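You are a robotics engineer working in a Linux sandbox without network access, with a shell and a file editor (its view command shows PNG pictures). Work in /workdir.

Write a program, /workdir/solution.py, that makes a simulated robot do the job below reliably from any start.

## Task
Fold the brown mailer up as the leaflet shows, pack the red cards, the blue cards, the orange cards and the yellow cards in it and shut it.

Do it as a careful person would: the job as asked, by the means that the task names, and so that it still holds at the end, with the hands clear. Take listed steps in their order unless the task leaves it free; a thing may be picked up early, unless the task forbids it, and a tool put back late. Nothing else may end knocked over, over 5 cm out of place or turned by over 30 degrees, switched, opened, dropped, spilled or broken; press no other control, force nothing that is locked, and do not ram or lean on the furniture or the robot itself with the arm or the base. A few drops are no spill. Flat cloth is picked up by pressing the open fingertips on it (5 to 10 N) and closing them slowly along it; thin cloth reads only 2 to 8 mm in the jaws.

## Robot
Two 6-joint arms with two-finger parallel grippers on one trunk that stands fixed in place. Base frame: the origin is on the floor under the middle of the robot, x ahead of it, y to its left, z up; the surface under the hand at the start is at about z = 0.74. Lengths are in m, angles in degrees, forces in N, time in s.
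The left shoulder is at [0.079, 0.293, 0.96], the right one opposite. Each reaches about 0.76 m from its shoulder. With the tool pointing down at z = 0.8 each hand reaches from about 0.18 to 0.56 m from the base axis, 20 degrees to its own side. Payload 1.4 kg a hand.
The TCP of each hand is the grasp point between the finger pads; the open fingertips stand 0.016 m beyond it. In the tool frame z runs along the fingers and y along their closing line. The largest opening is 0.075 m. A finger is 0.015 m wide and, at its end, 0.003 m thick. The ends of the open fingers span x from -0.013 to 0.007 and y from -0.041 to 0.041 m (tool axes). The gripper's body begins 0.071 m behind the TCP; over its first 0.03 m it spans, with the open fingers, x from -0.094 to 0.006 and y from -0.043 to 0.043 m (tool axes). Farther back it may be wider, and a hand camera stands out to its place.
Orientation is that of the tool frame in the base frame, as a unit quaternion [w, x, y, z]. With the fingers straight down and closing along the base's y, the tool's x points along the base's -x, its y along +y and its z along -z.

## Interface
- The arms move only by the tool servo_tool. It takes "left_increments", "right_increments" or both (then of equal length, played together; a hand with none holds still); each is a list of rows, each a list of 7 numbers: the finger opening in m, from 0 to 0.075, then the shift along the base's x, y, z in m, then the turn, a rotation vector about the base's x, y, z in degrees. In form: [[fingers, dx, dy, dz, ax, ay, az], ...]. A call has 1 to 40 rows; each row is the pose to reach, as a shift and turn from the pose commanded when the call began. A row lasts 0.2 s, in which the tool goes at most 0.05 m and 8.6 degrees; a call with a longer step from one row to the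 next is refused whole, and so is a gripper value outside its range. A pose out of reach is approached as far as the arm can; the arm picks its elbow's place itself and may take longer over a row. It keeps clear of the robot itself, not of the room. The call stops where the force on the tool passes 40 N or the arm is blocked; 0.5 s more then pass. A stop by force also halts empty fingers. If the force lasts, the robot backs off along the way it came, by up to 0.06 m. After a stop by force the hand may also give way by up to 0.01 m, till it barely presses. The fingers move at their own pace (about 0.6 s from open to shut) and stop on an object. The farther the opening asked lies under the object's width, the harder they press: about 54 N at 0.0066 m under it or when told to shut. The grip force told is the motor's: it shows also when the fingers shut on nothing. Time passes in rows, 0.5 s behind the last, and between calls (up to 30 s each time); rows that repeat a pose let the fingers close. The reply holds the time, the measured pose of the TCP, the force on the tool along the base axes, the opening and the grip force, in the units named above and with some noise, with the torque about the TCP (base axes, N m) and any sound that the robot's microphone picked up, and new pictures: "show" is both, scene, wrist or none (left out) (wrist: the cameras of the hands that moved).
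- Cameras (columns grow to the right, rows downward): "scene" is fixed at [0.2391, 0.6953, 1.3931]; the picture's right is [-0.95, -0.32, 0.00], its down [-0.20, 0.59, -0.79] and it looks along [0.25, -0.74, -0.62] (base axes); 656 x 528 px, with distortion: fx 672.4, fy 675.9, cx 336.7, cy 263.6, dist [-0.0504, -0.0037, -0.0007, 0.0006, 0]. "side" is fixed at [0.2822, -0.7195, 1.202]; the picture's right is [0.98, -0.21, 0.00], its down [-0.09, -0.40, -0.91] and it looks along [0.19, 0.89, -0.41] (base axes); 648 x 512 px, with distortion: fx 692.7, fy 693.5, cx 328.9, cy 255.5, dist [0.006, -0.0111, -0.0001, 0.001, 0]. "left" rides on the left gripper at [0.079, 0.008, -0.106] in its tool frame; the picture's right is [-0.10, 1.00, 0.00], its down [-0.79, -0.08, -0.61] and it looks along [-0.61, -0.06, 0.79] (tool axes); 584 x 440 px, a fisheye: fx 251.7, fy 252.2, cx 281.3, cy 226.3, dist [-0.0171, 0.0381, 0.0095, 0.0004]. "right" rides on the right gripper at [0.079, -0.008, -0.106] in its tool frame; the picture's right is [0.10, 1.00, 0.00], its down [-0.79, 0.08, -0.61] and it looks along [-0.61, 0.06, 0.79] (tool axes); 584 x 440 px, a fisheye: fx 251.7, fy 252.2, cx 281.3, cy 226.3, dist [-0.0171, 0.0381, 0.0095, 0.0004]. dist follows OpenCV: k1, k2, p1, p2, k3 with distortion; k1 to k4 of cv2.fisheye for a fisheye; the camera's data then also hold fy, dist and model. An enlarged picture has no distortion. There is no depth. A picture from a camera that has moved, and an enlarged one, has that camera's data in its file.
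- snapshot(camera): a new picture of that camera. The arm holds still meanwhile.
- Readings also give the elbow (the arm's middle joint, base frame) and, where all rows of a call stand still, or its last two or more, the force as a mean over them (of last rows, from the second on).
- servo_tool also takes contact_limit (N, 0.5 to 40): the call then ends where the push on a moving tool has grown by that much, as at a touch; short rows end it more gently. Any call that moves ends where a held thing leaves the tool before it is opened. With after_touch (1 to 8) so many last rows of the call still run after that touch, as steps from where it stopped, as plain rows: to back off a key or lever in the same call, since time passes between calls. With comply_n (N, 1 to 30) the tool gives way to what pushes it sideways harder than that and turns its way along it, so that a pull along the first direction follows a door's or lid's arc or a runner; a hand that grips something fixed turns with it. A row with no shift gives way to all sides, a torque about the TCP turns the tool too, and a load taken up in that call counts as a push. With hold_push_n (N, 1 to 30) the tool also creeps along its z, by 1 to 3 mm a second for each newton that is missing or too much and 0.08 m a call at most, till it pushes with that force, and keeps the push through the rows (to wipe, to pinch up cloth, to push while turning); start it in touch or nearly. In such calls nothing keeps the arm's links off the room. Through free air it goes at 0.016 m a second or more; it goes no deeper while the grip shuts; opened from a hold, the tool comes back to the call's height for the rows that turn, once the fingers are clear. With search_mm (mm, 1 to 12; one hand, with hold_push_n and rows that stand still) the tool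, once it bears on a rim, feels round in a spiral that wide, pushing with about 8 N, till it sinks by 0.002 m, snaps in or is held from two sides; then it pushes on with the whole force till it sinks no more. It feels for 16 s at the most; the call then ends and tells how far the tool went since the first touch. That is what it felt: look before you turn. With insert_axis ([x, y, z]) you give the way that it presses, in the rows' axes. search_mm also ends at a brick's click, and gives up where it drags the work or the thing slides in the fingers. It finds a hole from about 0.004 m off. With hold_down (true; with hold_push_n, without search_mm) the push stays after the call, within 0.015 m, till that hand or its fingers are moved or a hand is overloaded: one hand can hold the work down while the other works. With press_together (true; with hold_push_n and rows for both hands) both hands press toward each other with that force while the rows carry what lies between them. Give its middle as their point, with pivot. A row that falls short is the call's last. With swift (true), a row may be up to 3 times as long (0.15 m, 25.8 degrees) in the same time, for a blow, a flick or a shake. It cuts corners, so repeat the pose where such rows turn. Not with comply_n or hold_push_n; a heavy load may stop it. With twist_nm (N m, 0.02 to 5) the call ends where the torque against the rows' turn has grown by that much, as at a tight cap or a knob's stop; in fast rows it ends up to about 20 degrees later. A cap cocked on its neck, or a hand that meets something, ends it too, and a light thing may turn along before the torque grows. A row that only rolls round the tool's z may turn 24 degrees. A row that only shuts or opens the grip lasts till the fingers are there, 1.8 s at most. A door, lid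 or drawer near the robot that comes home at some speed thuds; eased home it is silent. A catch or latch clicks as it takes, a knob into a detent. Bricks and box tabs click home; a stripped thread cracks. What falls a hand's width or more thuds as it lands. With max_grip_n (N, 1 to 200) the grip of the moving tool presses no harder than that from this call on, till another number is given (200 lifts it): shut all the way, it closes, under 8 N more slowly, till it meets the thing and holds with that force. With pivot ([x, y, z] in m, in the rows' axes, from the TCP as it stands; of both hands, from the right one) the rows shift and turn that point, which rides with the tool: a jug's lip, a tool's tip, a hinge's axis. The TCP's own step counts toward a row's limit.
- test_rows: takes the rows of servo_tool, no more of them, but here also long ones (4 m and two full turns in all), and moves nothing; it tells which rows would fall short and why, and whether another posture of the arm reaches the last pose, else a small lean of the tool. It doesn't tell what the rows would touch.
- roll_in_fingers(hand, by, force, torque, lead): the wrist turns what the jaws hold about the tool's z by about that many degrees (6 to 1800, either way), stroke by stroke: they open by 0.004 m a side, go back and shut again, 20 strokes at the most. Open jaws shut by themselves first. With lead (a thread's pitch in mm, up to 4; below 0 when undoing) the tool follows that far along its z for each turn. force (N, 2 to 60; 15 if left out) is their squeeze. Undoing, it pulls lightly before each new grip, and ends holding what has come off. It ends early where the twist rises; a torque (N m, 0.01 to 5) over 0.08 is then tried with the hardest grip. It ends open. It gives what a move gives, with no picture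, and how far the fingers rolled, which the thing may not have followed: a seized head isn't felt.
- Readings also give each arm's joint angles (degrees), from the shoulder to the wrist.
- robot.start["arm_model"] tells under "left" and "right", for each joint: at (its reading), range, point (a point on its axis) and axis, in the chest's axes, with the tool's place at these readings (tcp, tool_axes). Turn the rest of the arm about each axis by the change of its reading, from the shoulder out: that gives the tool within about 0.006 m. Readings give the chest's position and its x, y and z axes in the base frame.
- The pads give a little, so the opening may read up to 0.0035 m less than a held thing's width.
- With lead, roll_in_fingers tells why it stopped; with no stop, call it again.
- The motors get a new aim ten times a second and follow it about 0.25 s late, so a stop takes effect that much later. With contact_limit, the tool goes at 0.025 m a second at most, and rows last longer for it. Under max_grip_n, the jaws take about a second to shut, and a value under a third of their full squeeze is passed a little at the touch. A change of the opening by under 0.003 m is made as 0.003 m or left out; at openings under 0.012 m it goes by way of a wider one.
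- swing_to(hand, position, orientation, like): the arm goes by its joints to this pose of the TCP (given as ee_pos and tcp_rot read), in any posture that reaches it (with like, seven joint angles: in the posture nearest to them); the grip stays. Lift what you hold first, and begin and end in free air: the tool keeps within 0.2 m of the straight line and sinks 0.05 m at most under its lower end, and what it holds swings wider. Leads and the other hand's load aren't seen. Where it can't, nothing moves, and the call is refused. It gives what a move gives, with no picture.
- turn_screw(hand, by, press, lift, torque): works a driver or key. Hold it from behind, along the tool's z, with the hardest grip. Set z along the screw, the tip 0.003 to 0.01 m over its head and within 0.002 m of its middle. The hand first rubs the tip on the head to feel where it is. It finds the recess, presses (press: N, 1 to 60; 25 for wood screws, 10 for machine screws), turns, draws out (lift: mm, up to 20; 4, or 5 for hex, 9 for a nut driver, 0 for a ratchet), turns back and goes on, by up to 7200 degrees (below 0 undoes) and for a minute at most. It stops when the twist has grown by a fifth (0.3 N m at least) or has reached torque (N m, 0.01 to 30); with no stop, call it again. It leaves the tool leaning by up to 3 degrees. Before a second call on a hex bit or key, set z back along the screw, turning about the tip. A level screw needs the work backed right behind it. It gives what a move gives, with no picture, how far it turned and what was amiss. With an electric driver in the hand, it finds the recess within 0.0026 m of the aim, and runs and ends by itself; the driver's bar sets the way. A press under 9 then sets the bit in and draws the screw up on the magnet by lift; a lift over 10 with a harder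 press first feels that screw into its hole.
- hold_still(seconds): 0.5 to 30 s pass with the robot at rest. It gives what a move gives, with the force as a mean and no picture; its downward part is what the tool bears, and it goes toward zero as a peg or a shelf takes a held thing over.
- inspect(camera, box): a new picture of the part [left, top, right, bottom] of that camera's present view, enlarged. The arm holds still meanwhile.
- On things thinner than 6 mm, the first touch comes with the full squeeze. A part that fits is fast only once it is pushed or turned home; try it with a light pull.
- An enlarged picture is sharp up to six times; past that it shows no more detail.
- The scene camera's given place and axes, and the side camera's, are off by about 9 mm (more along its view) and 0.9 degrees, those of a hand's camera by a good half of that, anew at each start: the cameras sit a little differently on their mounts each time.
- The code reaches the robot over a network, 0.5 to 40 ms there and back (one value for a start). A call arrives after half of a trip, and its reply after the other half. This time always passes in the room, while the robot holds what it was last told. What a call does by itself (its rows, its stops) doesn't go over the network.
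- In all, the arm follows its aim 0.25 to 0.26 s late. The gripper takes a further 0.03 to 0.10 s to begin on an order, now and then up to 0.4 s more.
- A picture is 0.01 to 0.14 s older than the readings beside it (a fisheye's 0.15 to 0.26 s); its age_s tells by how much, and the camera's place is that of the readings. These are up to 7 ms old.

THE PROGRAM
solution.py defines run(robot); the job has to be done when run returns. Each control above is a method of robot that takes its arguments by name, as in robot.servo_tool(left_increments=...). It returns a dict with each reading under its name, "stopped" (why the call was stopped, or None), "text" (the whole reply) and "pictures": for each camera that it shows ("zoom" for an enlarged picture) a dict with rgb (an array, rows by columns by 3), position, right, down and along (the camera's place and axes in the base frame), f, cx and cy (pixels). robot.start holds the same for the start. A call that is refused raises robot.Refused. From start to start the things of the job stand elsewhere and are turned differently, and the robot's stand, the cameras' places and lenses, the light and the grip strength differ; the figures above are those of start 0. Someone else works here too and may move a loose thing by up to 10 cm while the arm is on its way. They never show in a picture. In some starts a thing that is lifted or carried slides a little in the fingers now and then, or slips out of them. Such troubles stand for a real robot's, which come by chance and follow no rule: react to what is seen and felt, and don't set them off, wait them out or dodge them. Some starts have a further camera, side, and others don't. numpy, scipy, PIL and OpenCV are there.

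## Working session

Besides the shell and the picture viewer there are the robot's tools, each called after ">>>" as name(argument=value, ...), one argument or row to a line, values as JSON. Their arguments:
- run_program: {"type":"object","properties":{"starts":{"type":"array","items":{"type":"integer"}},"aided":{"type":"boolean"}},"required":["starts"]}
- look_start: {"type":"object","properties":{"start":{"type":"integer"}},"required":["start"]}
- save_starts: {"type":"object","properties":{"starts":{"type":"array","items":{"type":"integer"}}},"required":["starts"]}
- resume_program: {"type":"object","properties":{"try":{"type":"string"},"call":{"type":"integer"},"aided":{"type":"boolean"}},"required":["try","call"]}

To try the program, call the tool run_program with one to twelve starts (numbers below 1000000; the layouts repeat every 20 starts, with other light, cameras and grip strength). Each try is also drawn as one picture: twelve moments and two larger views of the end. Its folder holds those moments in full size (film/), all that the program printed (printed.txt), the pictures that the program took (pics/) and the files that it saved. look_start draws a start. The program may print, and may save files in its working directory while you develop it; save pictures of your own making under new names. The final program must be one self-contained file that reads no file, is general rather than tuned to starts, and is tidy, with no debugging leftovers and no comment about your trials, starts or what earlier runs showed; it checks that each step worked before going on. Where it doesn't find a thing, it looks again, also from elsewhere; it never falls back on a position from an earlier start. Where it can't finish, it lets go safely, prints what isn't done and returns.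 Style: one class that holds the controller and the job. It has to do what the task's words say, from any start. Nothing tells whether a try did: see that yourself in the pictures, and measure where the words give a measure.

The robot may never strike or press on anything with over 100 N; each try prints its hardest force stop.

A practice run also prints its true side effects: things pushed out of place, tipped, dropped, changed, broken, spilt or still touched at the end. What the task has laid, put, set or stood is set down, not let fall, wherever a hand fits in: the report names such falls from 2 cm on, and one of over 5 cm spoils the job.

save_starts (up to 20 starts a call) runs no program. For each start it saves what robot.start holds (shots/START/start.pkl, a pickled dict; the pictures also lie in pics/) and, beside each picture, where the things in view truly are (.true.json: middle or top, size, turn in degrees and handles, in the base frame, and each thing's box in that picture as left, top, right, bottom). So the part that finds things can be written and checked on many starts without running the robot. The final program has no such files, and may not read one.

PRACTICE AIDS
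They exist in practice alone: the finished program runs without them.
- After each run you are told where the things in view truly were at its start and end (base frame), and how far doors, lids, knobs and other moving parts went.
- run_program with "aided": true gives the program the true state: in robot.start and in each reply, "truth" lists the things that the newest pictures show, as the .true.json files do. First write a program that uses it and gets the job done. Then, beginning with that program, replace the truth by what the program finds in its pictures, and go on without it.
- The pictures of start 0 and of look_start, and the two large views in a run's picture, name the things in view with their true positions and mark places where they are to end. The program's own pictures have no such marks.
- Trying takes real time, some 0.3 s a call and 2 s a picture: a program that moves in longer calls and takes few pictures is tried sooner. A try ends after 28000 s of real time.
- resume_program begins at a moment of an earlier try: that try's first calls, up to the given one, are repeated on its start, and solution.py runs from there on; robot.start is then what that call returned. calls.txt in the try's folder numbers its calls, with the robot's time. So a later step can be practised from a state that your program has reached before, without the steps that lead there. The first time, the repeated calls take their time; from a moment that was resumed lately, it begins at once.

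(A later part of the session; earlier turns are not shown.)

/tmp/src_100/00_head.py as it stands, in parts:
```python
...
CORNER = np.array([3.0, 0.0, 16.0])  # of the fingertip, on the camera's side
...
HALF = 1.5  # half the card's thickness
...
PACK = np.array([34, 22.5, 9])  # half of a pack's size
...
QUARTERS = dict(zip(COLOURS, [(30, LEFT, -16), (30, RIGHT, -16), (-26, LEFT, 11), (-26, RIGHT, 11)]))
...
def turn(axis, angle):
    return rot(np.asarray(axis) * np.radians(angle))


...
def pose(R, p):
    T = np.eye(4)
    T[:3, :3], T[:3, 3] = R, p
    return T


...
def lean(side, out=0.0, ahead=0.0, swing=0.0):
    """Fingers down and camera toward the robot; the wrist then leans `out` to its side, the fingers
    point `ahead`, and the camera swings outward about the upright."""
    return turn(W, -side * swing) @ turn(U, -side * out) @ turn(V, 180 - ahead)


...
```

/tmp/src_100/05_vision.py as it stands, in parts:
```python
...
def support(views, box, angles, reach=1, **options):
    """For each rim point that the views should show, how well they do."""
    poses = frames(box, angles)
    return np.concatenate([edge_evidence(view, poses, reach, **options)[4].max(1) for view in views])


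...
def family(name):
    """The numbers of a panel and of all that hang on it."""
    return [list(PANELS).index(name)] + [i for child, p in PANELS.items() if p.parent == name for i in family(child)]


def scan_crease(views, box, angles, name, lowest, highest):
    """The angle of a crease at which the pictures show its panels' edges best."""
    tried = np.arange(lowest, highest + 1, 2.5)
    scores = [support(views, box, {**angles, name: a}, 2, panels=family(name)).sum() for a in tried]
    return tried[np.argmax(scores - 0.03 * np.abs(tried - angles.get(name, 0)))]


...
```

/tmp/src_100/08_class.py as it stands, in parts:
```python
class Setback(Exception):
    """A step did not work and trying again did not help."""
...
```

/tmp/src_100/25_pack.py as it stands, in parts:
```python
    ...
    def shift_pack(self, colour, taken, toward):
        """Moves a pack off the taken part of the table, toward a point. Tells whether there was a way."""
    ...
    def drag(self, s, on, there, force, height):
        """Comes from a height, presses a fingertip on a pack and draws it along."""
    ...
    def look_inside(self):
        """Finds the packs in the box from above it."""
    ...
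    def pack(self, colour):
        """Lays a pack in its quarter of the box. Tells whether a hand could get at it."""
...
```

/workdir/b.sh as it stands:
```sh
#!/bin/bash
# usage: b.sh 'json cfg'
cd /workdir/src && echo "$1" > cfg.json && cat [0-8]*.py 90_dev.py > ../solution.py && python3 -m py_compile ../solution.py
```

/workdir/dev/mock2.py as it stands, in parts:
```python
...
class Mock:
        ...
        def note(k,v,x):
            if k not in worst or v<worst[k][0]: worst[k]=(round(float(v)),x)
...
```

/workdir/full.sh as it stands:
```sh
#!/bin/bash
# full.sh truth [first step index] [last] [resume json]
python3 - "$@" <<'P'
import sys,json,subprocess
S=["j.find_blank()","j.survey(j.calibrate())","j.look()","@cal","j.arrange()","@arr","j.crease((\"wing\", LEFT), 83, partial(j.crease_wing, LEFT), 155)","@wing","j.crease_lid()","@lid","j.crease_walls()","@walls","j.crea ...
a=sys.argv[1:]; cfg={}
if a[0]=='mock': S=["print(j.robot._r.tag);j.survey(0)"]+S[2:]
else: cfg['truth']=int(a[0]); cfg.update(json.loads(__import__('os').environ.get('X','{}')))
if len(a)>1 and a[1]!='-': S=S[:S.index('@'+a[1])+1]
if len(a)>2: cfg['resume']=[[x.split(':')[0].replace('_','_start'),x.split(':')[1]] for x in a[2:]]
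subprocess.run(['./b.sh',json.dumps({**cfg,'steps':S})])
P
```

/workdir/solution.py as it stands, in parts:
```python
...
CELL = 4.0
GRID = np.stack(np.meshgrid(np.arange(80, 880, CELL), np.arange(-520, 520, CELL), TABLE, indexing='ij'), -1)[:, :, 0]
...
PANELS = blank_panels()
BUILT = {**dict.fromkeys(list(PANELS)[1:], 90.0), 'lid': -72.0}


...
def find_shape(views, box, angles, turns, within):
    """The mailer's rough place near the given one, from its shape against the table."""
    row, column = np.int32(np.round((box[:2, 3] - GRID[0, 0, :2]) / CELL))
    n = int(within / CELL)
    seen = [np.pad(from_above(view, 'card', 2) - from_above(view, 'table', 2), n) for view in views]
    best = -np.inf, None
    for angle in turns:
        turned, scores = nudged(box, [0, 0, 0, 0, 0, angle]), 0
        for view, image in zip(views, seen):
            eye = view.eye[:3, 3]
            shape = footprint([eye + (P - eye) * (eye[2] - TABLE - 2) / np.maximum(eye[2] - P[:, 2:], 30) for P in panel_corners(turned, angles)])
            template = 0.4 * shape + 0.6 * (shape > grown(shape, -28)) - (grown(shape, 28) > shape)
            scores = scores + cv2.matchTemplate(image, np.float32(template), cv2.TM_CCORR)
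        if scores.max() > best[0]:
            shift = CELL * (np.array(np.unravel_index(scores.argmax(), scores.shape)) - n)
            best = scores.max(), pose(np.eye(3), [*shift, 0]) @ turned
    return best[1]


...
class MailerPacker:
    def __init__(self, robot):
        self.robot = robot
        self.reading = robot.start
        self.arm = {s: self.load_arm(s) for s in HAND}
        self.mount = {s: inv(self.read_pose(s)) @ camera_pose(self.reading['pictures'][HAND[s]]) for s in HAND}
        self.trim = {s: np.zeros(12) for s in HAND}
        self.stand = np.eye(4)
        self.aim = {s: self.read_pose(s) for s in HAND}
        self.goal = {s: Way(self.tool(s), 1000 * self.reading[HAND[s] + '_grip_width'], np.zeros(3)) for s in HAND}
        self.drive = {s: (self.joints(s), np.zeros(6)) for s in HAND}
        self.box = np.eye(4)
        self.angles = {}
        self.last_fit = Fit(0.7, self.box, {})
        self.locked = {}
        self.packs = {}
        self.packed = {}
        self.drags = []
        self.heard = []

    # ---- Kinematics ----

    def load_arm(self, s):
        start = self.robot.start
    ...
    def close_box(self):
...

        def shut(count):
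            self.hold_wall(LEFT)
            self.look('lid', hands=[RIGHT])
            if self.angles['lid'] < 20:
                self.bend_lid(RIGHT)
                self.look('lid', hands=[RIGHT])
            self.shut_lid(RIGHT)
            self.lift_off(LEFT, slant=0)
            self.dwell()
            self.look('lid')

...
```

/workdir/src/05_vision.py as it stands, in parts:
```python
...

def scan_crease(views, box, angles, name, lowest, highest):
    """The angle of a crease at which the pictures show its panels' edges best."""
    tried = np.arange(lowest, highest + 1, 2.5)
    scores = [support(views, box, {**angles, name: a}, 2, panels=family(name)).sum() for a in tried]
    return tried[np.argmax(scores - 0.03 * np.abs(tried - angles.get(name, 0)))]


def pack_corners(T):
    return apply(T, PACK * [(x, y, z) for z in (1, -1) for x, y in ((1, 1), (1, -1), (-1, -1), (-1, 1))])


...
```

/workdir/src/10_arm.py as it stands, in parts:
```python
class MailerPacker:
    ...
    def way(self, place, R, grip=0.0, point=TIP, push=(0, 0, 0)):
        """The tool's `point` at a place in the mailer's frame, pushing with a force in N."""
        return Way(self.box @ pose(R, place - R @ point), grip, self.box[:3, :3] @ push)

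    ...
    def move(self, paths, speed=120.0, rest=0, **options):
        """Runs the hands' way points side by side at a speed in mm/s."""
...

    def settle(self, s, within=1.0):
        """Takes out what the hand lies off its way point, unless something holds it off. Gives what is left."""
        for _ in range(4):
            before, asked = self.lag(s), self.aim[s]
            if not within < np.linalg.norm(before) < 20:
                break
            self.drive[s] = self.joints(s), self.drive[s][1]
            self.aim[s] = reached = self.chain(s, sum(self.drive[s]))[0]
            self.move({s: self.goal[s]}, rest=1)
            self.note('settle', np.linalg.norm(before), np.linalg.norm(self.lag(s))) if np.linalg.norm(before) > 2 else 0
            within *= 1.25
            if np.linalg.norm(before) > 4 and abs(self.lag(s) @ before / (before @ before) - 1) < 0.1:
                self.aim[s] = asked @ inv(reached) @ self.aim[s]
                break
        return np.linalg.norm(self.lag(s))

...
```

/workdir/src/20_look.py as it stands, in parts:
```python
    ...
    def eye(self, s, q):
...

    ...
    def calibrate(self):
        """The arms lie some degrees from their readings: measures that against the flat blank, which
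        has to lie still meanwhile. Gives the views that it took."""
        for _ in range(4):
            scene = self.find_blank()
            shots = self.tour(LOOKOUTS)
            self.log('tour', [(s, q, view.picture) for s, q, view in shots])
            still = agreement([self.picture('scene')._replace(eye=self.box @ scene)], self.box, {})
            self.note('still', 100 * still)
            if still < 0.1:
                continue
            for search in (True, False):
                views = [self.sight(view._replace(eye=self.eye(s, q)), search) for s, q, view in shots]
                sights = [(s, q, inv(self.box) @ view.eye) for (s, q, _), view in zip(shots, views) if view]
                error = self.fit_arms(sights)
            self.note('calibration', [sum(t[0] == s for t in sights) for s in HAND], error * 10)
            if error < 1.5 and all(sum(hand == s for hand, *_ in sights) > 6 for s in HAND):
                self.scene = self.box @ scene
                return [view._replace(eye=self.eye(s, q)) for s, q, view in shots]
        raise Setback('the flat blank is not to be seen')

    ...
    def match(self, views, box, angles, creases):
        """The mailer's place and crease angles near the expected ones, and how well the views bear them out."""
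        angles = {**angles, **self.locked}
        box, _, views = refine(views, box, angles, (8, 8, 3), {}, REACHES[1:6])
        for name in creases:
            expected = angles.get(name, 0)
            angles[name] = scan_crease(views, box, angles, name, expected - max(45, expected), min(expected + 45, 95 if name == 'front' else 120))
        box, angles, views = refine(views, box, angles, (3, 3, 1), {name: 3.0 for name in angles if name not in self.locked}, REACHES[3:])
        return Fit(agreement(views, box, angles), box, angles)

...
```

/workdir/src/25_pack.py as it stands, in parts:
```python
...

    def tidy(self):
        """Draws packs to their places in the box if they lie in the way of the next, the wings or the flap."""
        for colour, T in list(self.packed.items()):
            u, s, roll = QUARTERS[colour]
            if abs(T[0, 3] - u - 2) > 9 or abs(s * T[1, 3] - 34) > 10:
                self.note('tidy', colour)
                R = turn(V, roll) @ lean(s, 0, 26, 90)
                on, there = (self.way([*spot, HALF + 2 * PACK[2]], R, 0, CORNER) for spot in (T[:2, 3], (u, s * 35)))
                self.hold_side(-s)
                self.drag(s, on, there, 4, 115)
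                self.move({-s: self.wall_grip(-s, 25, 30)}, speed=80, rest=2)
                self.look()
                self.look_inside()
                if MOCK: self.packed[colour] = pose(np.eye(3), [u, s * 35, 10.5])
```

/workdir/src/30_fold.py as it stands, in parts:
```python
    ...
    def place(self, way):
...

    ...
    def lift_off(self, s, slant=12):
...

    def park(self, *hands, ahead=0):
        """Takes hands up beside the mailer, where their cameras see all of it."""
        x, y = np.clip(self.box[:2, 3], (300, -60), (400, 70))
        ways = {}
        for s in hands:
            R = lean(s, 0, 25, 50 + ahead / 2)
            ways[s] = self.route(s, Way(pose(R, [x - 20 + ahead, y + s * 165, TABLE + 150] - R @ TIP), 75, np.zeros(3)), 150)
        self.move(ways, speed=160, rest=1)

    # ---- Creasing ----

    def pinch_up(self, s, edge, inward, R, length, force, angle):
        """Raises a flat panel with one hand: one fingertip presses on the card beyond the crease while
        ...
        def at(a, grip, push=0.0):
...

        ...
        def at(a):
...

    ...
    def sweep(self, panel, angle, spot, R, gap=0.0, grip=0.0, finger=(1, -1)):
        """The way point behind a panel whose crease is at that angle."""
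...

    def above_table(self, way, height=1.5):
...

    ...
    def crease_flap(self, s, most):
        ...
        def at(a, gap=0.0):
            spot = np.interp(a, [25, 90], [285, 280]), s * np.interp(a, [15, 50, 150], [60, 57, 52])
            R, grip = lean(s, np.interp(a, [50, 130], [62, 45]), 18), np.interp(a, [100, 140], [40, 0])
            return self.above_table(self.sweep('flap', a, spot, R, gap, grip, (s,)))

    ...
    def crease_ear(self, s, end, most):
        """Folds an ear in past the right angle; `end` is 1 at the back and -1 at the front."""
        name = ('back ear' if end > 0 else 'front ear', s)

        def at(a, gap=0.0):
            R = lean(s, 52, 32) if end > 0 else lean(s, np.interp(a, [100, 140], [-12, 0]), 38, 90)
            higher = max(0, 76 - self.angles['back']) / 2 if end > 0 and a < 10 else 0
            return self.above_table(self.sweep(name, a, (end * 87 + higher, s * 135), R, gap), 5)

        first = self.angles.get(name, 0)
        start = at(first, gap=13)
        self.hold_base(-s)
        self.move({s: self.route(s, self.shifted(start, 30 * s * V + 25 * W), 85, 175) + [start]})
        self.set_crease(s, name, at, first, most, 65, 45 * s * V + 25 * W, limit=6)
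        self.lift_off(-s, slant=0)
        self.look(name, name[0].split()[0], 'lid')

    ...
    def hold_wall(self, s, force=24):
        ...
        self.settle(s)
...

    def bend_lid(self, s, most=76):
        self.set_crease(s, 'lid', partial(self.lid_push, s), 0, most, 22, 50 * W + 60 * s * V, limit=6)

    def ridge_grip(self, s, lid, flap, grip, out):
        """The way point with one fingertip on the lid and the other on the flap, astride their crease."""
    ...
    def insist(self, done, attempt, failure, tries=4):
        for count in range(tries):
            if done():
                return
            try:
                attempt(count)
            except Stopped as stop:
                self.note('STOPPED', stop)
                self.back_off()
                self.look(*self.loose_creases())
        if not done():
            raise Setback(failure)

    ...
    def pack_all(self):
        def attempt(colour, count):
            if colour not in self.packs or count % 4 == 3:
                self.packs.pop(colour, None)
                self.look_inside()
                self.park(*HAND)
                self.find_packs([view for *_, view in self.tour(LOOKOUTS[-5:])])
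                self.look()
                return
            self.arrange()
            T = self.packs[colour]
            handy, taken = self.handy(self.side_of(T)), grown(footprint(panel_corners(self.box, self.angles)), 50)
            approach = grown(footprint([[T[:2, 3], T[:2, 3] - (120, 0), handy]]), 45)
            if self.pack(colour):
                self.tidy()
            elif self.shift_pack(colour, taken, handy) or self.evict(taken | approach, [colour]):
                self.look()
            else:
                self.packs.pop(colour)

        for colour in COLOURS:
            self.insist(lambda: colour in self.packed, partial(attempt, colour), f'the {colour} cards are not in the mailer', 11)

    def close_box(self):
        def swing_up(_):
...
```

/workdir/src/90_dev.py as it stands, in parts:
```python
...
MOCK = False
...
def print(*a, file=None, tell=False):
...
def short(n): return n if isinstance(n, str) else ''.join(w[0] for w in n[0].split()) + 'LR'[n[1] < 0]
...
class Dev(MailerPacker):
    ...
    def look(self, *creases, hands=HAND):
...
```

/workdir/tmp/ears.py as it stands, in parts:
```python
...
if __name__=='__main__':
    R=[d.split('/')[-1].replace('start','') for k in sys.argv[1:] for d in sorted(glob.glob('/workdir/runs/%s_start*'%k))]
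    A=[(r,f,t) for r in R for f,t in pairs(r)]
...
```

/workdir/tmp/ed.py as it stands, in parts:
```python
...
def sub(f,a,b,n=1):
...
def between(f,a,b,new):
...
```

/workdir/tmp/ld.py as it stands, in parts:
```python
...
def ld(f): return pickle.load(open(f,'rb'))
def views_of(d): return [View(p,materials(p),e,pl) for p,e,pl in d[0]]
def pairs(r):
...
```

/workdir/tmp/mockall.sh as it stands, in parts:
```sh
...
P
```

```bash
cd /workdir && python3 - <<'E'
import sys; sys.path.insert(0,'tmp')
from ed import *
sub('A','def settle(self, s, within=1.0):','def settle(self, s, within=1.0, most=20.0):')
sub('A','if not within < np.linalg.norm(before) < 20:','if not within < np.linalg.norm(before) < most:')
sub('F','''        self.move(ways, speed=160, rest=1)

    # ---- Creasing''','''        self.move(ways, speed=160, rest=1)
        for s in hands:
            self.settle(s, 3.5, 150)

    # ---- Creasing''')
sub('F','''            R, grip = lean(s, np.interp(a, [50, 130], [62, 45]), 18), np.interp(a, [100, 140], [40, 0])
            return self.above_table(self.sweep('flap', a, spot, R, gap, grip, (s,)))''','''            R = lean(s, np.interp(a, [50, 130], [62, 45]), 18)
            return self.above_table(self.sweep('flap', a, spot, R, gap, 60, (s,)))''')
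sub('F','''        first = self.angles.get(name, 0)
        start = at(first, gap=13)''','''        first = self.angles[name] if end > 0 or self.angles[name] > 45 else -10
        start = at(first, gap=13)''')
sub('L','expected - max(45, expected), min','min(expected - 45, -10), min')
between('P','    def tidy(self):',None,'''    def misplaced(self):
        """The packs in the box that lie in the way of the next, the wings or the flap."""
        return [colour for colour, T in self.packed.items()
                if abs(T[0, 3] - QUARTERS[colour][0] - 2) > 9 or abs(QUARTERS[colour][1] * T[1, 3] - 34) > 10]

    def tidy(self, colour):
        """Draws a pack in the box to its place."""
        self.note('tidy', colour)
        u, s, roll = QUARTERS[colour]
        R = turn(V, roll) @ lean(s, 0, 26, 90)
        on, there = (self.way([*spot, HALF + 2 * PACK[2]], R, 0, CORNER) for spot in (self.packed[colour][:2, 3], (u, s * 35)))
        self.hold_wall(-s, 16)
        self.drag(s, on, there, 4, 115)
        self.lift_off(-s, slant=0)
        self.look()
        self.look_inside()
        if MOCK: self.packed[colour] = pose(np.eye(3), [u, s * 35, 10.5])

''')
sub('F','''            if self.pack(colour):
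                self.tidy()
            elif self.shift_pack(''','''            if self.pack(colour):
                return
            if self.shift_pack(''')
sub('F','''f'the {colour} cards are not in the mailer', 11)
''','''f'the {colour} cards are not in the mailer', 11)
            self.insist(lambda: not self.misplaced(), lambda count: self.tidy(self.misplaced()[-(count % 2)]), None, 3)
''')
sub('F','''        if not done():
            raise Setback(failure)''','''        if failure and not done():
            raise Setback(failure)''')
E
cat dev/mock2.py
```

```text
"""usage: mock2.py start[,start..] [-v] ; dry-runs solution.py (dev build) without physics"""
import sys,io,contextlib,os,pickle,json
G={'__name__':'sol'}; exec(compile(open('/workdir/solution.py').read(),'solution.py','exec'),G); globals().update({k:v for k,v in G.items() if k!='__name__'})
G['DRIVE_GIVE'][:]=0; G['MOCK']=True
SP=np.array([(0,.09,0,-.118,.018),(0,.04,0,-.125,.007),(0,-.044,0,-.105,.028),(0,-.044,0,-.135,.028),(0,-.003,.038,-.085,.01),(0,-.003,-.038,-.085,.01),(0,-.078,.035,-.088,.01),(0,-.078,-.035,-.088,.01),(0,-.088,0,-.066,.01),(0,-.002,.02,-.06,.009),(0,-.002,-.02,-.06,.009),(0,-.003,0,.008,.007),(0,-.01,0,-.02,.013),(0,-.03,0,-.05,.02),(0,-.085,0,-.11,.013),
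 (1,0,0,-.03,.028),(2,.04,0,-.07,.028),(2,.07,0,-.07,.03),(2,.04,0,-.03,.028),(2,0,0,0,.036),(3,0,0,-.06,.03),(3,0,0,-.12,.03),(3,0,0,-.18,.03)])*[1,1000,1000,1000,1000]
def frame(z,x):
    z=unit(z); x=np.asarray(x,float); x=unit(x-z*(x@z)); return np.stack([x,np.cross(z,x),z],1)
def spheres(k,s,q,g=0):
    T,P,Ax=k.chain(s,q)
    if s<0: Ax=Ax*np.array([1,1,1,1,-1,-1])[:,None]
    F=[T,pose(frame(-Ax[5],-Ax[4]),P[5]),pose(frame(np.cross(Ax[4],Ax[3]),Ax[4]),P[3]),pose(frame(P[3]-P[2],Ax[3]),P[3])]
    return np.array([apply(F[int(p[0])],p[1:4]+np.array([0,(np.sign(p[2]) if i in (9,10) else 0)*g/2,0])) for i,p in enumerate(SP)])
def d_body(c):
    dx=c[:,0]-157; dz=np.maximum(790-c[:,2],c[:,2]-852); d=np.hypot(np.maximum(dx,0),np.maximum(dz,0))+np.minimum(np.maximum(dx,dz),0)-SP[:,4]; return d.min(),int(d.argmin())
def d_arms(a,b):
    d=np.linalg.norm(a[:,None]-b,axis=-1)-SP[:,4,None]-SP[:,4]; return d.min(),tuple(map(int,np.unravel_index(d.argmin(),d.shape)))
def d_table(c):
    d=c[:,2]-SP[:,4]-740; d[11:13]=1000; return d.min(),int(d.argmin())
import functools
@functools.lru_cache(200)
def hand_points(g):
    """points with radii, tool frame"""
    F=finger_points(g).reshape(4,-1,7,3)[:,::3].reshape(-1,3)
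    B=np.array([(x,y,z) for x in np.linspace(-94,6,9) for y in np.linspace(-41,41,8) for z in (-64,-74,-84) if abs(y)>40 or x in(-94,6) or z==-64])
    R=np.array([(x,k*(g/2+23),-60) for x in np.linspace(-92,3,8) for k in (1,-1)])
    P=np.vstack([F,B,R]); P=np.c_[P,np.zeros(len(P))]
    return np.vstack([P,SP[[0,2,3,14],1:],[(x,0,-124,6) for x in range(0,90,10)],[(-44,0,z,30) for z in (-160,-185)]])
def poly_dist(outline,Q):
    a=outline; d=np.roll(outline,-1,0)-a; t=np.clip(((Q[:,None,:2]-a)*d).sum(-1)/((d*d).sum(-1)+1e-9),0,1)
    e=np.linalg.norm(Q[:,None,:2]-a-t[...,None]*d,axis=-1).min(1); e[inside(outline,Q)]=0
    return np.hypot(e,Q[:,2])-1.5
def clearance(T,g,angles,skip=(),tipfree=0):
    H=hand_points(round(g)); H=H[H[:,2]<16-tipfree+.01]; P=apply(T,H[:,:3]); best=(99,None)
    for n,X in panel_poses(angles).items():
        if n is None or n in skip or abs(X[2,2]-1)<1e-3 and abs(X[2,3])<1: continue
        Q=apply(inv(X),P); near=np.abs(Q[:,2])-H[:,3]<best[0]
        if not near.any(): continue
        d=poly_dist(PANELS[n].outline,Q[near])-H[near,3]; i=d.argmin()
        if d[i]<best[0]: best=(d[i],(n,tuple(H[near][i,:3].round().astype(int).tolist())))
    return best
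def d_panels(job,T,g): return clearance(inv(job.box)@T,g,job.angles)
def things(n):
    P=GRID[pickle.load(open('/workdir/tmp/maps/%d.pkl'%n,'rb'))['table']]; x=447+50*round((P[:,0].min()-120+4)/50); y=-290+50*round((P[:,1].max()-377)/50)
    return np.array([(x+a,y+b,6,794) for a,b in((-50,50),(50,50),(0,0),(-50,-50),(50,-50))]+[(x+a,y+b,20,770) for a,b in((-187,-42),(-259,-43),(-125,2),(-191,32),(-263,30))])
def d_things(C,T,g,c):
    H=hand_points(round(g)); P=np.vstack([apply(T,H[:,:3]),c]); r=np.r_[H[:,3],SP[:,4]]
    a=np.linalg.norm(P[:,None,:2]-C[:,:2],axis=-1)-C[:,2]; b=P[:,2,None]-C[:,3]; d=np.hypot(np.maximum(a,0),np.maximum(b,0))+np.minimum(np.maximum(a,b),0)-r[:,None]
    i,k=np.unravel_index(d.argmin(),d.shape); return d.min(),('peg' if k<5 else 'roll',tuple(H[i,:3].round().astype(int).tolist()) if i<len(H) else int(i-len(H)))
SG=np.array([[1-2*((k>>i)&1) for i in range(6)] for k in range(32)])
def amp(k,s,q):
    T,P,A=k.chain(s,q); J=np.c_[np.cross(A,T[:3,3]-P)/1000,A]; M=np.linalg.inv(J)[:3]*(JOINT_LAG/SERVO_GIVE)
    return np.linalg.norm(SG@M.T,axis=1).max()
class Mock:
    class Refused(Exception): pass
    def __init__(m,start,tag=''):
        m.start=start; m.k=MailerPacker(m); m.q={s:m.k.joints(s) for s in HAND}; m.T={s:m.k.read_pose(s) for s in HAND}; m.cmd=dict(m.T); m.g={s:start[HAND[s]+'_grip_width'] for s in HAND}; m.t=0; m.n=0; m.tag=tag; m.bad=[]; m.held={}; m.C=things(tag)
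    def reply(m):
        r=dict(stopped=None,text='t: 0',t=round(m.t,1),pictures=dict(m.start['pictures'],zoom=m.start['pictures']['scene']),truth=[])
        for s,h in HAND.items():
            T=m.T[s] if s not in m.held else m.held[s]; q=Rotation.from_matrix(T[:3,:3]).as_quat(); r[h+'_ee_pos']=(T[:3,3]/1000).tolist(); r[h+'_tcp_rot']=[q[3],*q[:3]]; r[h+'_wrist_force']=[0,0,0]; r[h+'_grip_width']=.066 if abs(m.g[s]-.02)<1e-6 else m.g[s]; r[h+'_finger_force']=0
            r[h+'_joint angles']=list(np.insert(np.degrees(m.q[s]),2,0))
        return r
    def servo_tool(m,**kw):
        m.n+=1; R={s:kw[h+'_increments'] for s,h in HAND.items() if h+'_increments' in kw}; T0=dict(m.cmd); worst={}
        def note(k,v,x):
            if k not in worst or v<worst[k][0]: worst[k]=(round(float(v)),x)
        f=sys._getframe()
        while f and f.f_code.co_name!='move': f=f.f_back
        job,speed=(f.f_locals['self'],f.f_locals['speed']) if f else (None,0)
        pushing={s:any(np.abs(w.push).max()>0 for w in f.f_locals['paths'][s]) for s in R} if f else {}
        for s in R:
            m.held.pop(s,None)
            if f and np.abs(job.goal[s].push).max()>0: m.held[s]=job.goal[s].pose
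        N=len(next(iter(R.values())))
        for i in range(N):
            m.t+=0.2
            for s,rows in R.items():
                r=rows[i]; m.g[s]=r[0]; m.cmd[s]=pose(rot(np.radians(r[4:]))@T0[s][:3,:3],T0[s][:3,3]+1000*np.array(r[1:4])); qc,ok=m.k.solve(s,m.cmd[s],m.q[s]); m.q[s]=np.clip(m.q[s],qc-JOINT_LAG,qc+JOINT_LAG); m.T[s]=m.k.chain(s,m.q[s])[0]; lim=m.k.arm[s]['range']; mg=np.degrees(np.minimum(m.q[s]-lim[:,0],lim[:,1]-m.q[s]))
                mg[2]-=13; am=amp(m.k,s,m.q[s])
                if am>9: note('AMP '+HAND[s],-am,('%d/%d'%(i,N),'j5' if abs(np.sin(m.q[s][4]))<.5 else 'j3'))
                if not ok or mg.min()<5: note('ik '+HAND[s],mg.min() if ok else -99,('%d/%d'%(i,N),'j%d'%(mg.argmin()+1)))
            c={s:spheres(m.k,s,m.q[s],1000*m.g[s]) for s in HAND}
            for s in R:
                for n,f in (('body',d_body),('table',d_table)):
                    d,j=f(c[s])
                    if d<(28 if n=='body' else -999 if pushing.get(s) else 5): note(n+' '+HAND[s],d,('%d/%d'%(i,N),j))
            for s in R:
                if s<0 and m.T[s][1,3]<m.C[0,1]+190:
                    d,j=d_things(m.C,m.T[s],1000*m.g[s],c[s])
                    if d<14: note('THINGS'+'*'*int(pushing[s]),d,('%d/%d'%(i,N),j))
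                if speed>=100 and not pushing[s]:
                    d,j=d_panels(job,m.T[s],1000*m.g[s])
                    if d<4: note('card '+HAND[s],d,('%d/%d'%(i,N),j))
            d,j=d_arms(c[1],c[-1])
            for s,Th in m.held.items():
                if s not in R:
                    d2,j2=d_arms(spheres(m.k,s,m.k.solve(s,Th,m.q[s])[0],1000*m.g[s]),c[-s])
                    if d2<d: d,j=d2,j2+('held',)
            if d<22: note('arms',d,('%d/%d'%(i,N),j))
        m.t+=0.5
        if worst:
            f=sys._getframe(); where=[]
            while f:
                if f.f_code.co_filename=='solution.py' and f.f_code.co_name not in('g','play','move','run'): where.append('%s:%d'%(f.f_code.co_name,f.f_lineno))
                f=f.f_back
            m.bad.append(worst); print('!!',m.tag,'call',m.n,where[::-1],worst,file=sys.stderr)
        return m.reply()
    def other(m,**kw): m.n+=1; return m.reply()
    snapshot=inspect=hold_still=test_rows=other
def load(n):
    import glob
    st=pickle.load(open('/workdir/shots/%d/start.pkl'%n,'rb')); T={}
    for f in glob.glob('/workdir/shots/%d/pics/*.true.json'%n):
        d=json.load(open(f))
        for t in (d if isinstance(d,list) else d.get('things',d)): T[t['name']]=t
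    st['truth']=list(T.values()); return st
if __name__=='__main__':
    os.chdir('/workdir/tmp'); G['CFG'].pop('resume',None); G['CFG'].pop('cal',None); G['CFG']['steps']=G['CFG'].get('before',[])+G['CFG']['steps']
    for n in (range(20) if sys.argv[1]=='all' else map(int,sys.argv[1].split(','))):
        m=Mock(load(n),n)
        with contextlib.redirect_stdout(io.StringIO()) as o: G['run'](m)
        if '-v' in sys.argv: print(o.getvalue())
    print('dry run done: %d calls %.0f s'%(m.n,m.t))
```

```bash
cd /workdir && python3 - <<'E'
import sys; sys.path.insert(0,'tmp')
from ed import *
sub('P','if abs(T[0, 3] - QUARTERS[colour][0] - 2) > 9 or','if abs(T[0, 3] - QUARTERS[colour][0] - 4) > 11 or')
E
./full.sh mock && time bash tmp/mockall.sh | cut -c1-330
```

```text
| 0: dy so sy sb sr | 1: sb sr | 2: sb dr | 3: sr sb | 4: sy sr do | 5: sb sr | 6: sr sb | 7: so dy sy sr sb | 8: sb sr | 9: sy so sb dr so dr | 10: sy so sr sb | 11: sr dy | 12: dr dy | 13: sb sr sy | 14: db sb dy | 15: sb sr so dy | 16: sy sb sr do | 17: db so dy | 18: do so sr so dy | 19: sr sb do do
build_side:1469 raise_side:1418 THINGS (('peg', (-19, -41, -64)),) 10:10 15:10
build_sides:1656 build_side:1473 card left  20 layouts, min -1
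build_sides:1656 build_side:1473 card right  20 layouts, min -1
crease_ear:1359 set_crease:1190 card left  20 layouts, min -1
crease_ear:1359 set_crease:1190 card right  20 layouts, min -1
crease_front_wall:1252 fold_over:1209 ik right ('j3',) 2:4 3:4 16:4 18:4
crease_walls:1643 crease_back_wall:1325 AMP left ('j3',) 2:-13 11:-9 12:-9
crease_walls:1643 crease_back_wall:1341 card left  20 layouts, min 2
drag_pack:992 drag:1000 AMP right ('j3',) 17:-15
drag_pack:992 drag:1002 AMP right ('j3',) 17:-15
drag_pack:992 drag:1002 THINGS* (('peg', (90, 0, -118)),) 12:-2 17:7
fold_over:1212 set_crease:1190 card left  20 layouts, min 0
fold_over:1212 set_crease:1190 card right  20 layouts, min 0
look:1797 park:1124 AMP left ('j3',) 2:-9 3:-9 16:-9 18:-9
pack:1056 pick:889 AMP left ('j3',) 12:-9 14:-9
pack:1056 pick:889 AMP right ('j3',) 12:-9
pack:1056 pick:897 AMP left ('j3',) 12:-9 14:-9
pack:1056 pick:897 AMP right ('j3',) 12:-9
pinch_panel:1229 pinch_up:1145 body right (9,) 9 layouts, min 25
set_down:1793 set_down:913 AMP left ('j3',) 18:-18
set_down:1793 set_down:913 AMP right ('j3',) 0:-10 8:-10 10:-12
set_down:1793 set_down:919 AMP left ('j3',) 18:-15
set_down:1793 set_down:919 AMP right ('j3',) 8:-9
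set_down:920 let_go:925 AMP left ('j3',) 18:-15
set_down:920 let_go:925 AMP right ('j3',) 8:-9
set_down:920 let_go:926 AMP left ('j3',) 18:-11
set_down:920 let_go:926 AMP right ('j3',) 8:-9
shift_pack:940 pick:877 AMP right ('j3',) 10:-11
shift_pack:940 pick:889 AMP left ('j3',) 17:-11 18:-16
shift_pack:940 pick:889 AMP right ('j3',) 0:-11 10:-23
shift_pack:940 pick:891 AMP left ('j3',) 17:-11 18:-15
shift_pack:940 pick:891 AMP right ('j3',) 0:-11 10:-19
shift_pack:940 pick:895 AMP left ('j3',) 17:-11 18:-14
shift_pack:940 pick:895 AMP right ('j3',) 0:-10 10:-17
shift_pack:940 pick:897 AMP left ('j3',) 17:-12 18:-18
shift_pack:940 pick:897 AMP right ('j3',) 0:-12 10:-30
shut:1692 set_crease:1190 card right  20 layouts, min -1
swing_up:1685 raise_lid:1504 card left  20 layouts, min 2
swing_up:1685 raise_lid:1504 card right  20 layouts, min 4
swing_up:1685 raise_lid:1509 ik left ('j3',) 10:2 11:2 12:2 15:2 17:2
real	3m32.357s
user	6m21.190s
sys	0m0.572s
```

```bash
cd /workdir && python3 - <<'E'
import sys; sys.path.insert(0,'tmp')
from ed import *
sub('V','''    scores = [support(views, box, {**angles, name: a}, 2, panels=family(name)).sum() for a in tried]
''','''    evidence = (support(views, box, {**angles, name: a}, 2, panels=family(name)) for a in tried)
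    scores = [np.minimum(e, 1.5 * e).sum() for e in evidence]
''')
E
./full.sh 1 && cat > tmp/evl.py <<'E'
"""evl.py runs... : refits the logged looks that measure creases, against the truth"""
import sys,glob,re; sys.path.insert(0,'/workdir/tmp')
from ld import *
from multiprocessing import Pool
def one(a):
    r,f,t=a
    d=ld(f)
    if not d[3]: return []
    tb,ta,fresh=ld(t)[:3]; vs=views_of(d); j=Dev.__new__(Dev); j.locked={k:90 for k in d[2] if d[2][k]==90 and k not in d[3] and k!='flap' and k[0]!='wing'}
    fit=j.match(vs,tb if np.linalg.norm((tb-d[1])[:2,3])>15 else d[1],d[2],d[3])
    return [(r,f[-12:-9],short(n),d[2].get(n,0),fit.angles[n],ta[n],fit.score) for n in d[3] if n in fresh]
if __name__=='__main__':
    R=[d.split('/')[-1].replace('start','') for k in sys.argv[1:] for d in sorted(glob.glob('/workdir/runs/%s_start*'%k))]
    with Pool(2) as p: L=sum(p.map(one,[(r,f,t) for r in R for f,t in pairs(r)],4),[])
    print(len(L),'measures')
    for n in sorted({l[2] for l in L}):
        e=np.array([l[4]-l[5] for l in L if l[2]==n]); print(n,len(e),'med %.1f p95 %.1f'%(np.median(e),np.percentile(abs(e),95)),' '.join('%s:%s[%.0f>%.0f/%.0f]'%(l[0],l[1],*l[3:6]) for l in L if l[2]==n and abs(l[4]-l[5])>(7 if l[5]>0 else 14)))
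E
time OMP_NUM_THREADS=1 python3 tmp/evl.py 097 098 100
```

```text
486 measures
beL 72 med 0.9 p95 12.4 097_31:275[-10>-18/-1] 097_39:281[-10>-18/-1] 100_78:322[-10>-14/0] 100_79:285[-10>-20/-1]
beR 70 med -0.0 p95 8.6 100_78:322[-10>-22/0] 100_78:359[-10>-14/0] 100_97:644[99>104/96]
feL 79 med 0.9 p95 20.3 098_52:383[94>-5/79] 100_97:644[14>12/-8] 100_97:695[10>14/-8] 100_97:851[103>-1/97] 100_97:885[106>-0/97]
feR 75 med 1.2 p95 11.8 098_52:469[93>99/78] 100_97:644[95>104/-8]
front 35 med 0.6 p95 4.4 
iL 43 med -0.2 p95 1.1 
iR 38 med -0.3 p95 30.8 100_97:564[65>60/30] 100_97:573[58>57/30] 100_97:644[56>73/40] 100_97:695[73>72/39]
lid 63 med 1.0 p95 4.4 097_34:821[44>78/31] 098_50:838[40>88/24] 098_61:805[41>18/26]
oR 4 med 3.8 p95 5.1 
tR 4 med -31.8 p95 64.2 100_97:564[50>43/76] 100_97:573[45>46/76] 100_97:644[47>70/140] 100_97:695[68>111/141]
wL 2 med 6.7 p95 10.2 097_39:911[94>104/94]
wR 1 med 24.5 p95 24.5 097_39:911[91>118/93]
real	9m2.188s
user	17m38.728s
sys	0m3.724s
```

```bash
cd /workdir && grep -h "^#82[23] look" runs/097_start34/log.txt; grep -h "^#8\(39\|40\) look" runs/098_start50/log.txt; grep -h "^#80[67] look" runs/098_start61/log.txt; echo; for d in runs/09[78]_* runs/100_*; do awk '/checkpoint packed/,0' $d/log.txt | grep "look" | sed 's/.*look \([0-9.]*\) at.*lid \([-0-9]*\)\(([-+0-9]*)\)\?.*/\1:\2\3/' | tr '\n' ' '; echo $d; done
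```

```text
#823 look 0.45 at [398.   2.] -22 err [0.  0.9] -0.9 flap 114 lid 31(+1) {lid flap}
#840 look 0.41 at [397.  79.] -21 err [-0.6 -0.1] 0.1 lid 24(+1) {lid}
#807 look 0.21 at [396.  -9.] -21 err [-1.   0.6] 0.4 lid 26(-8) {lid}

runs/097_start31
runs/097_start32
0.65:4 0.53:2(+1) 0.45: 0.73:91 runs/097_start34
runs/097_start37
runs/097_start38
0.45:5 0.40:3(+1) 0.31: 0.37:24 0.30:24(-0) 0.45: 0.41:72(+4) 0.38:92 runs/097_start39
0.64:4 0.50:3(+1) 0.42: 0.61:89 runs/097_start40
0.48:5 0.47:4(+1) 0.45: 0.64:86 0.61:84(+1) 0.62:85 0.60:84(+1) 0.62:85 0.58:84(+0) 0.62:85 0.59:84(+1) 0.62:85 runs/097_start41
0.61:4 0.29:3(+3) 0.39: 0.68:91 runs/097_start43
0.54:5 0.50:3(+1) 0.37: 0.61:91(-2) runs/097_start44
0.55:4 0.50:2(+2) 0.42: 0.51:91 runs/097_start45
0.53:4 0.57:3(+1) 0.54: 0.71:90 runs/097_start47
0.55:4 0.58:3(+1) 0.53:27(+1) 0.65:91 runs/098_start42
0.54:5 0.52:4(+1) 0.51:25(+0) 0.62:89 runs/098_start46
0.46:4 0.42:3(+1) 0.53:25(+1) 0.56:90 runs/098_start48
0.44:5 0.36:4(+1) 0.41:24(+1) 0.52:89 runs/098_start50
0.51:4 0.49:3(+1) 0.43:28(+2) 0.55:90 runs/098_start51
0.47:7 0.65:6(+2) 0.62:25(+2) 0.62:91 runs/098_start52
0.60:2 0.65:1(+1) 0.59:27(+1) 0.67:92 runs/098_start54
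0.67:4 0.52:3(+1) 0.36:30(+1) 0.61:89 runs/098_start55
runs/098_start57
runs/098_start58
0.53:5 0.49:4(+1) 0.54:24(+1) 0.65:89 runs/098_start59
0.60:4 0.49:3(+1) 0.21:26(-8) 0.62:89 runs/098_start61
0.56:3 0.49:2(+1) 0.39:28(+1) 0.63:91 runs/100_start49
0.56:3 0.40:2(+1) 0.47:26(+2) 0.64:92 runs/100_start53
0.46:5 0.44:3(+1) 0.45:25(+1) 0.58:90 runs/100_start56
0.57:3 0.49:2(+1) 0.35:24(+3) 0.54:89 runs/100_start60
0.56:3 0.61:2(+1) 0.56:26(+1) 0.55:89 runs/100_start67
0.50:5 0.62:4(+2) 0.62:24(+2) 0.64:91 runs/100_start71
0.47:5 0.43:4(+1) 0.40:31(+1) 0.53:90 runs/100_start72
0.70:-73 0.71:-73 0.69:-73 0.71:-73 runs/100_start74
0.53:6 0.50:4(+1) 0.48:25(+1) 0.54:89 runs/100_start77
0.47:2 0.43:1(+1) 0.45:25(+1) 0.49:89 runs/100_start78
0.47:5 0.43:4(+1) 0.38:25(-1) 0.59:90 runs/100_start79
runs/100_start97
```

```bash
cd /workdir && python3 - <<'E'
import sys; sys.path.insert(0,'tmp')
from ed import *
between('V','def scan_crease(','def pack_corners','''def scan_crease(views, box, angles, name):
    """The angle of a crease at which the pictures show its panels' edges best. The front wall and its
    flat ears are seen on edge, so there it counts for more if an edge is missing."""
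    expected, doubt = angles.get(name, 0), 1.5 if name[0] == 'front ear' else 1
    tried = np.arange(min(expected - 45, -10), min(expected + 46, 96 if name == 'front' else 121), 2.5)
    evidence = (support(views, box, {**angles, name: a}, 2, panels=family(name)) for a in tried)
    return tried[np.argmax([np.minimum(e, doubt * e).sum() for e in evidence] - 0.03 * np.abs(tried - expected))]


''')
between('L','            expected = angles.get(name, 0)\n','        box, angles, views = refine','''            angles[name] = scan_crease(views, box, angles, name)
''')
sub('F','''50 * W + 60 * s * V, limit=6)
''','''50 * W + 60 * s * V, limit=6)
        self.angles['lid'] = min(self.angles['lid'], 26)
''')
E
python3 strip.py /tmp/sol_try.py; python3 -m pyflakes /tmp/sol_try.py; wc /tmp/sol_try.py; cat strip.py; grep -n "note\|peek\|MOCK\|CFG\|show(\|share\|\.log(" /tmp/sol_try.py
```

```text
1675 lines
 1675 11509 88671 /tmp/sol_try.py
"""builds the self-contained solution.py from src/"""
import ast,glob,re,sys
s=''.join(open(f).read()+('\n' if f[-12:-10]>='00' else '') for f in sorted(glob.glob('/workdir/src/[0-8]*.py')))
for a in (' or MOCK','None if MOCK else '," or CFG.get('fail', 0) and force == 16 and CFG.pop('fail')"): s=s.replace(a,'')
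drop=set(); DEV=('note','peek','log','trace','show','tell')
for n in ast.walk(ast.parse(s)):
    v=n.value if isinstance(n,ast.Expr) else None
    if isinstance(v,ast.IfExp): v=v.body
    if (isinstance(v,ast.Call) and ast.unparse(v.func) in ['self.'+d for d in DEV]+['show'] or isinstance(n,ast.FunctionDef) and n.name=='show'
        or isinstance(n,ast.If) and re.match('MOCK|CFG',ast.unparse(n.test)) or isinstance(n,ast.Assign) and ast.unparse(n.targets[0])=='self.share'):
        drop|=set(range(n.lineno,n.end_lineno+1+isinstance(n,ast.FunctionDef)))
s='\n'.join(l for i,l in enumerate(s.split('\n'),1) if i not in drop)
s=re.sub(r'\n{3,}(?=    )','\n\n',s); s=re.sub(r'\n{4,}','\n\n\n',s).rstrip()+'\n\n\ndef run(robot):\n    MailerPacker(robot).run()\n'
assert not re.search(r'MOCK|CFG|self\.(%s)\('%'|'.join(DEV),s); compile(s,'x','exec')
open(sys.argv[1] if len(sys.argv)>1 else '/workdir/solution.py','w').write(s); print(s.count('\n'),'lines')
263:    return {'shade': np.dstack([np.log(r + 12), 1.5 * red]), **{name: np.uint8(mask) for name, mask in masks.items()}}
301:    """The share of the mailer's edges that the views show, less much for each that has bare table in its place."""
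python3.13: No module named pyflakes
```

```bash
cd /workdir && cat > tmp/lint.py <<'E'
import ast,sys,builtins,symtable,re
src=open(sys.argv[1]).read(); tree=ast.parse(src); top=symtable.symtable(src,'x','exec')
G={s.get_name() for s in top.get_symbols() if s.is_assigned() or s.is_imported() or s.is_namespace()}
def walk(t):
    for s in t.get_symbols():
        if s.is_global() and s.is_referenced() and s.get_name() not in G and not hasattr(builtins,s.get_name()): print('undefined',t.get_name(),s.get_name())
    for c in t.get_children(): walk(c)
walk(top)
for f in ast.walk(tree):
    if isinstance(f,ast.FunctionDef):
        st={n.id for n in ast.walk(f) if isinstance(n,ast.Name) and isinstance(n.ctx,ast.Store)}|{a.arg for a in f.args.args}
        ld={n.id for n in ast.walk(f) if isinstance(n,ast.Name) and isinstance(n.ctx,ast.Load)}
        if st-ld-{'_','self'}: print('unused',f.name,st-ld-{'_','self'})
        if len(re.findall(r'\b%s\b'%f.name,src))<2 and f.name!='__init__': print('uncalled',f.name)
for g in G:
    if len(re.findall(r'\b%s\b'%g,src))<2: print('unused global',g)
attrs={n.attr for n in ast.walk(tree) if isinstance(n,ast.Attribute) and ast.unparse(n.value)=='self'}
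defs={f.name for f in ast.walk(tree) if isinstance(f,ast.FunctionDef)}
init=[f for f in ast.walk(tree) if isinstance(f,ast.FunctionDef) and f.name=='__init__'][0]
print('attrs not in init',attrs-defs-{n.attr for n in ast.walk(init) if isinstance(n,ast.Attribute)})
print('long lines',[(i,len(l)) for i,l in enumerate(src.split('\n'),1) if len(l)>130])
E
python3 strip.py && python3 tmp/lint.py solution.py; cp -r src /tmp/src_101
```

```text
1675 lines
unused find_shape {'column', 'row'}
unused shut {'count'}
unused global BUILT
attrs not in init {'scene', 'ground', 'edge', 'far', 'near', 'borne', 'table', 'station'}
long lines [(208, 141), (259, 131), (379, 146), (608, 149), (748, 135), (781, 138), (853, 131), (949, 133), (967, 144), (982, 131), (1008, 133), (1015, 136), (1098, 139), (1171, 138), (1189, 147), (1215, 145), (1232, 145), (1254, 135), (1270, 182), (1307, 137), (1309, 137), (1405, 166), (1469, 140), (1506, 148), (1552, 131)]
```

```bash
cd /workdir && grep -n "BUILT" -r src tmp/*.py dev/mock2.py | cut -c1-80 | head -5; python3 - <<'E'
import sys; sys.path.insert(0,'tmp')
from ed import *
sub('V','''    row, column = np.int32(np.round((box[:2, 3] - GRID[0, 0, :2]) / CELL))
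''','')
sub('F','def shut(count):','def shut(_):')
sub('H','''BUILT = {**dict.fromkeys(list(PANELS)[1:], 90.0), 'lid': -72.0}
''','')
sub('A','''        self.heard = []

    # ---- Kinematics''','''        self.heard = []
        self.scene = self.table = self.ground = self.edge = None
        self.near = self.borne = self.far = self.station = None

    # ---- Kinematics''')
E
python3 strip.py && python3 tmp/lint.py solution.py | grep -v "^long"
```

```text
src/00_head.py:166:BUILT = {**dict.fromkeys(list(PANELS)[1:], 90.0), 'lid': -72.
tmp/final.py:159:BUILT = {**dict.fromkeys(list(PANELS)[1:], 90.0), 'lid': -72.0}
tmp/w6.py:3:m=Mock(load(14)); j=m.k; j.box=pose(np.eye(3),[395,0,741.5]); A={**B
1675 lines
attrs not in init set()
```

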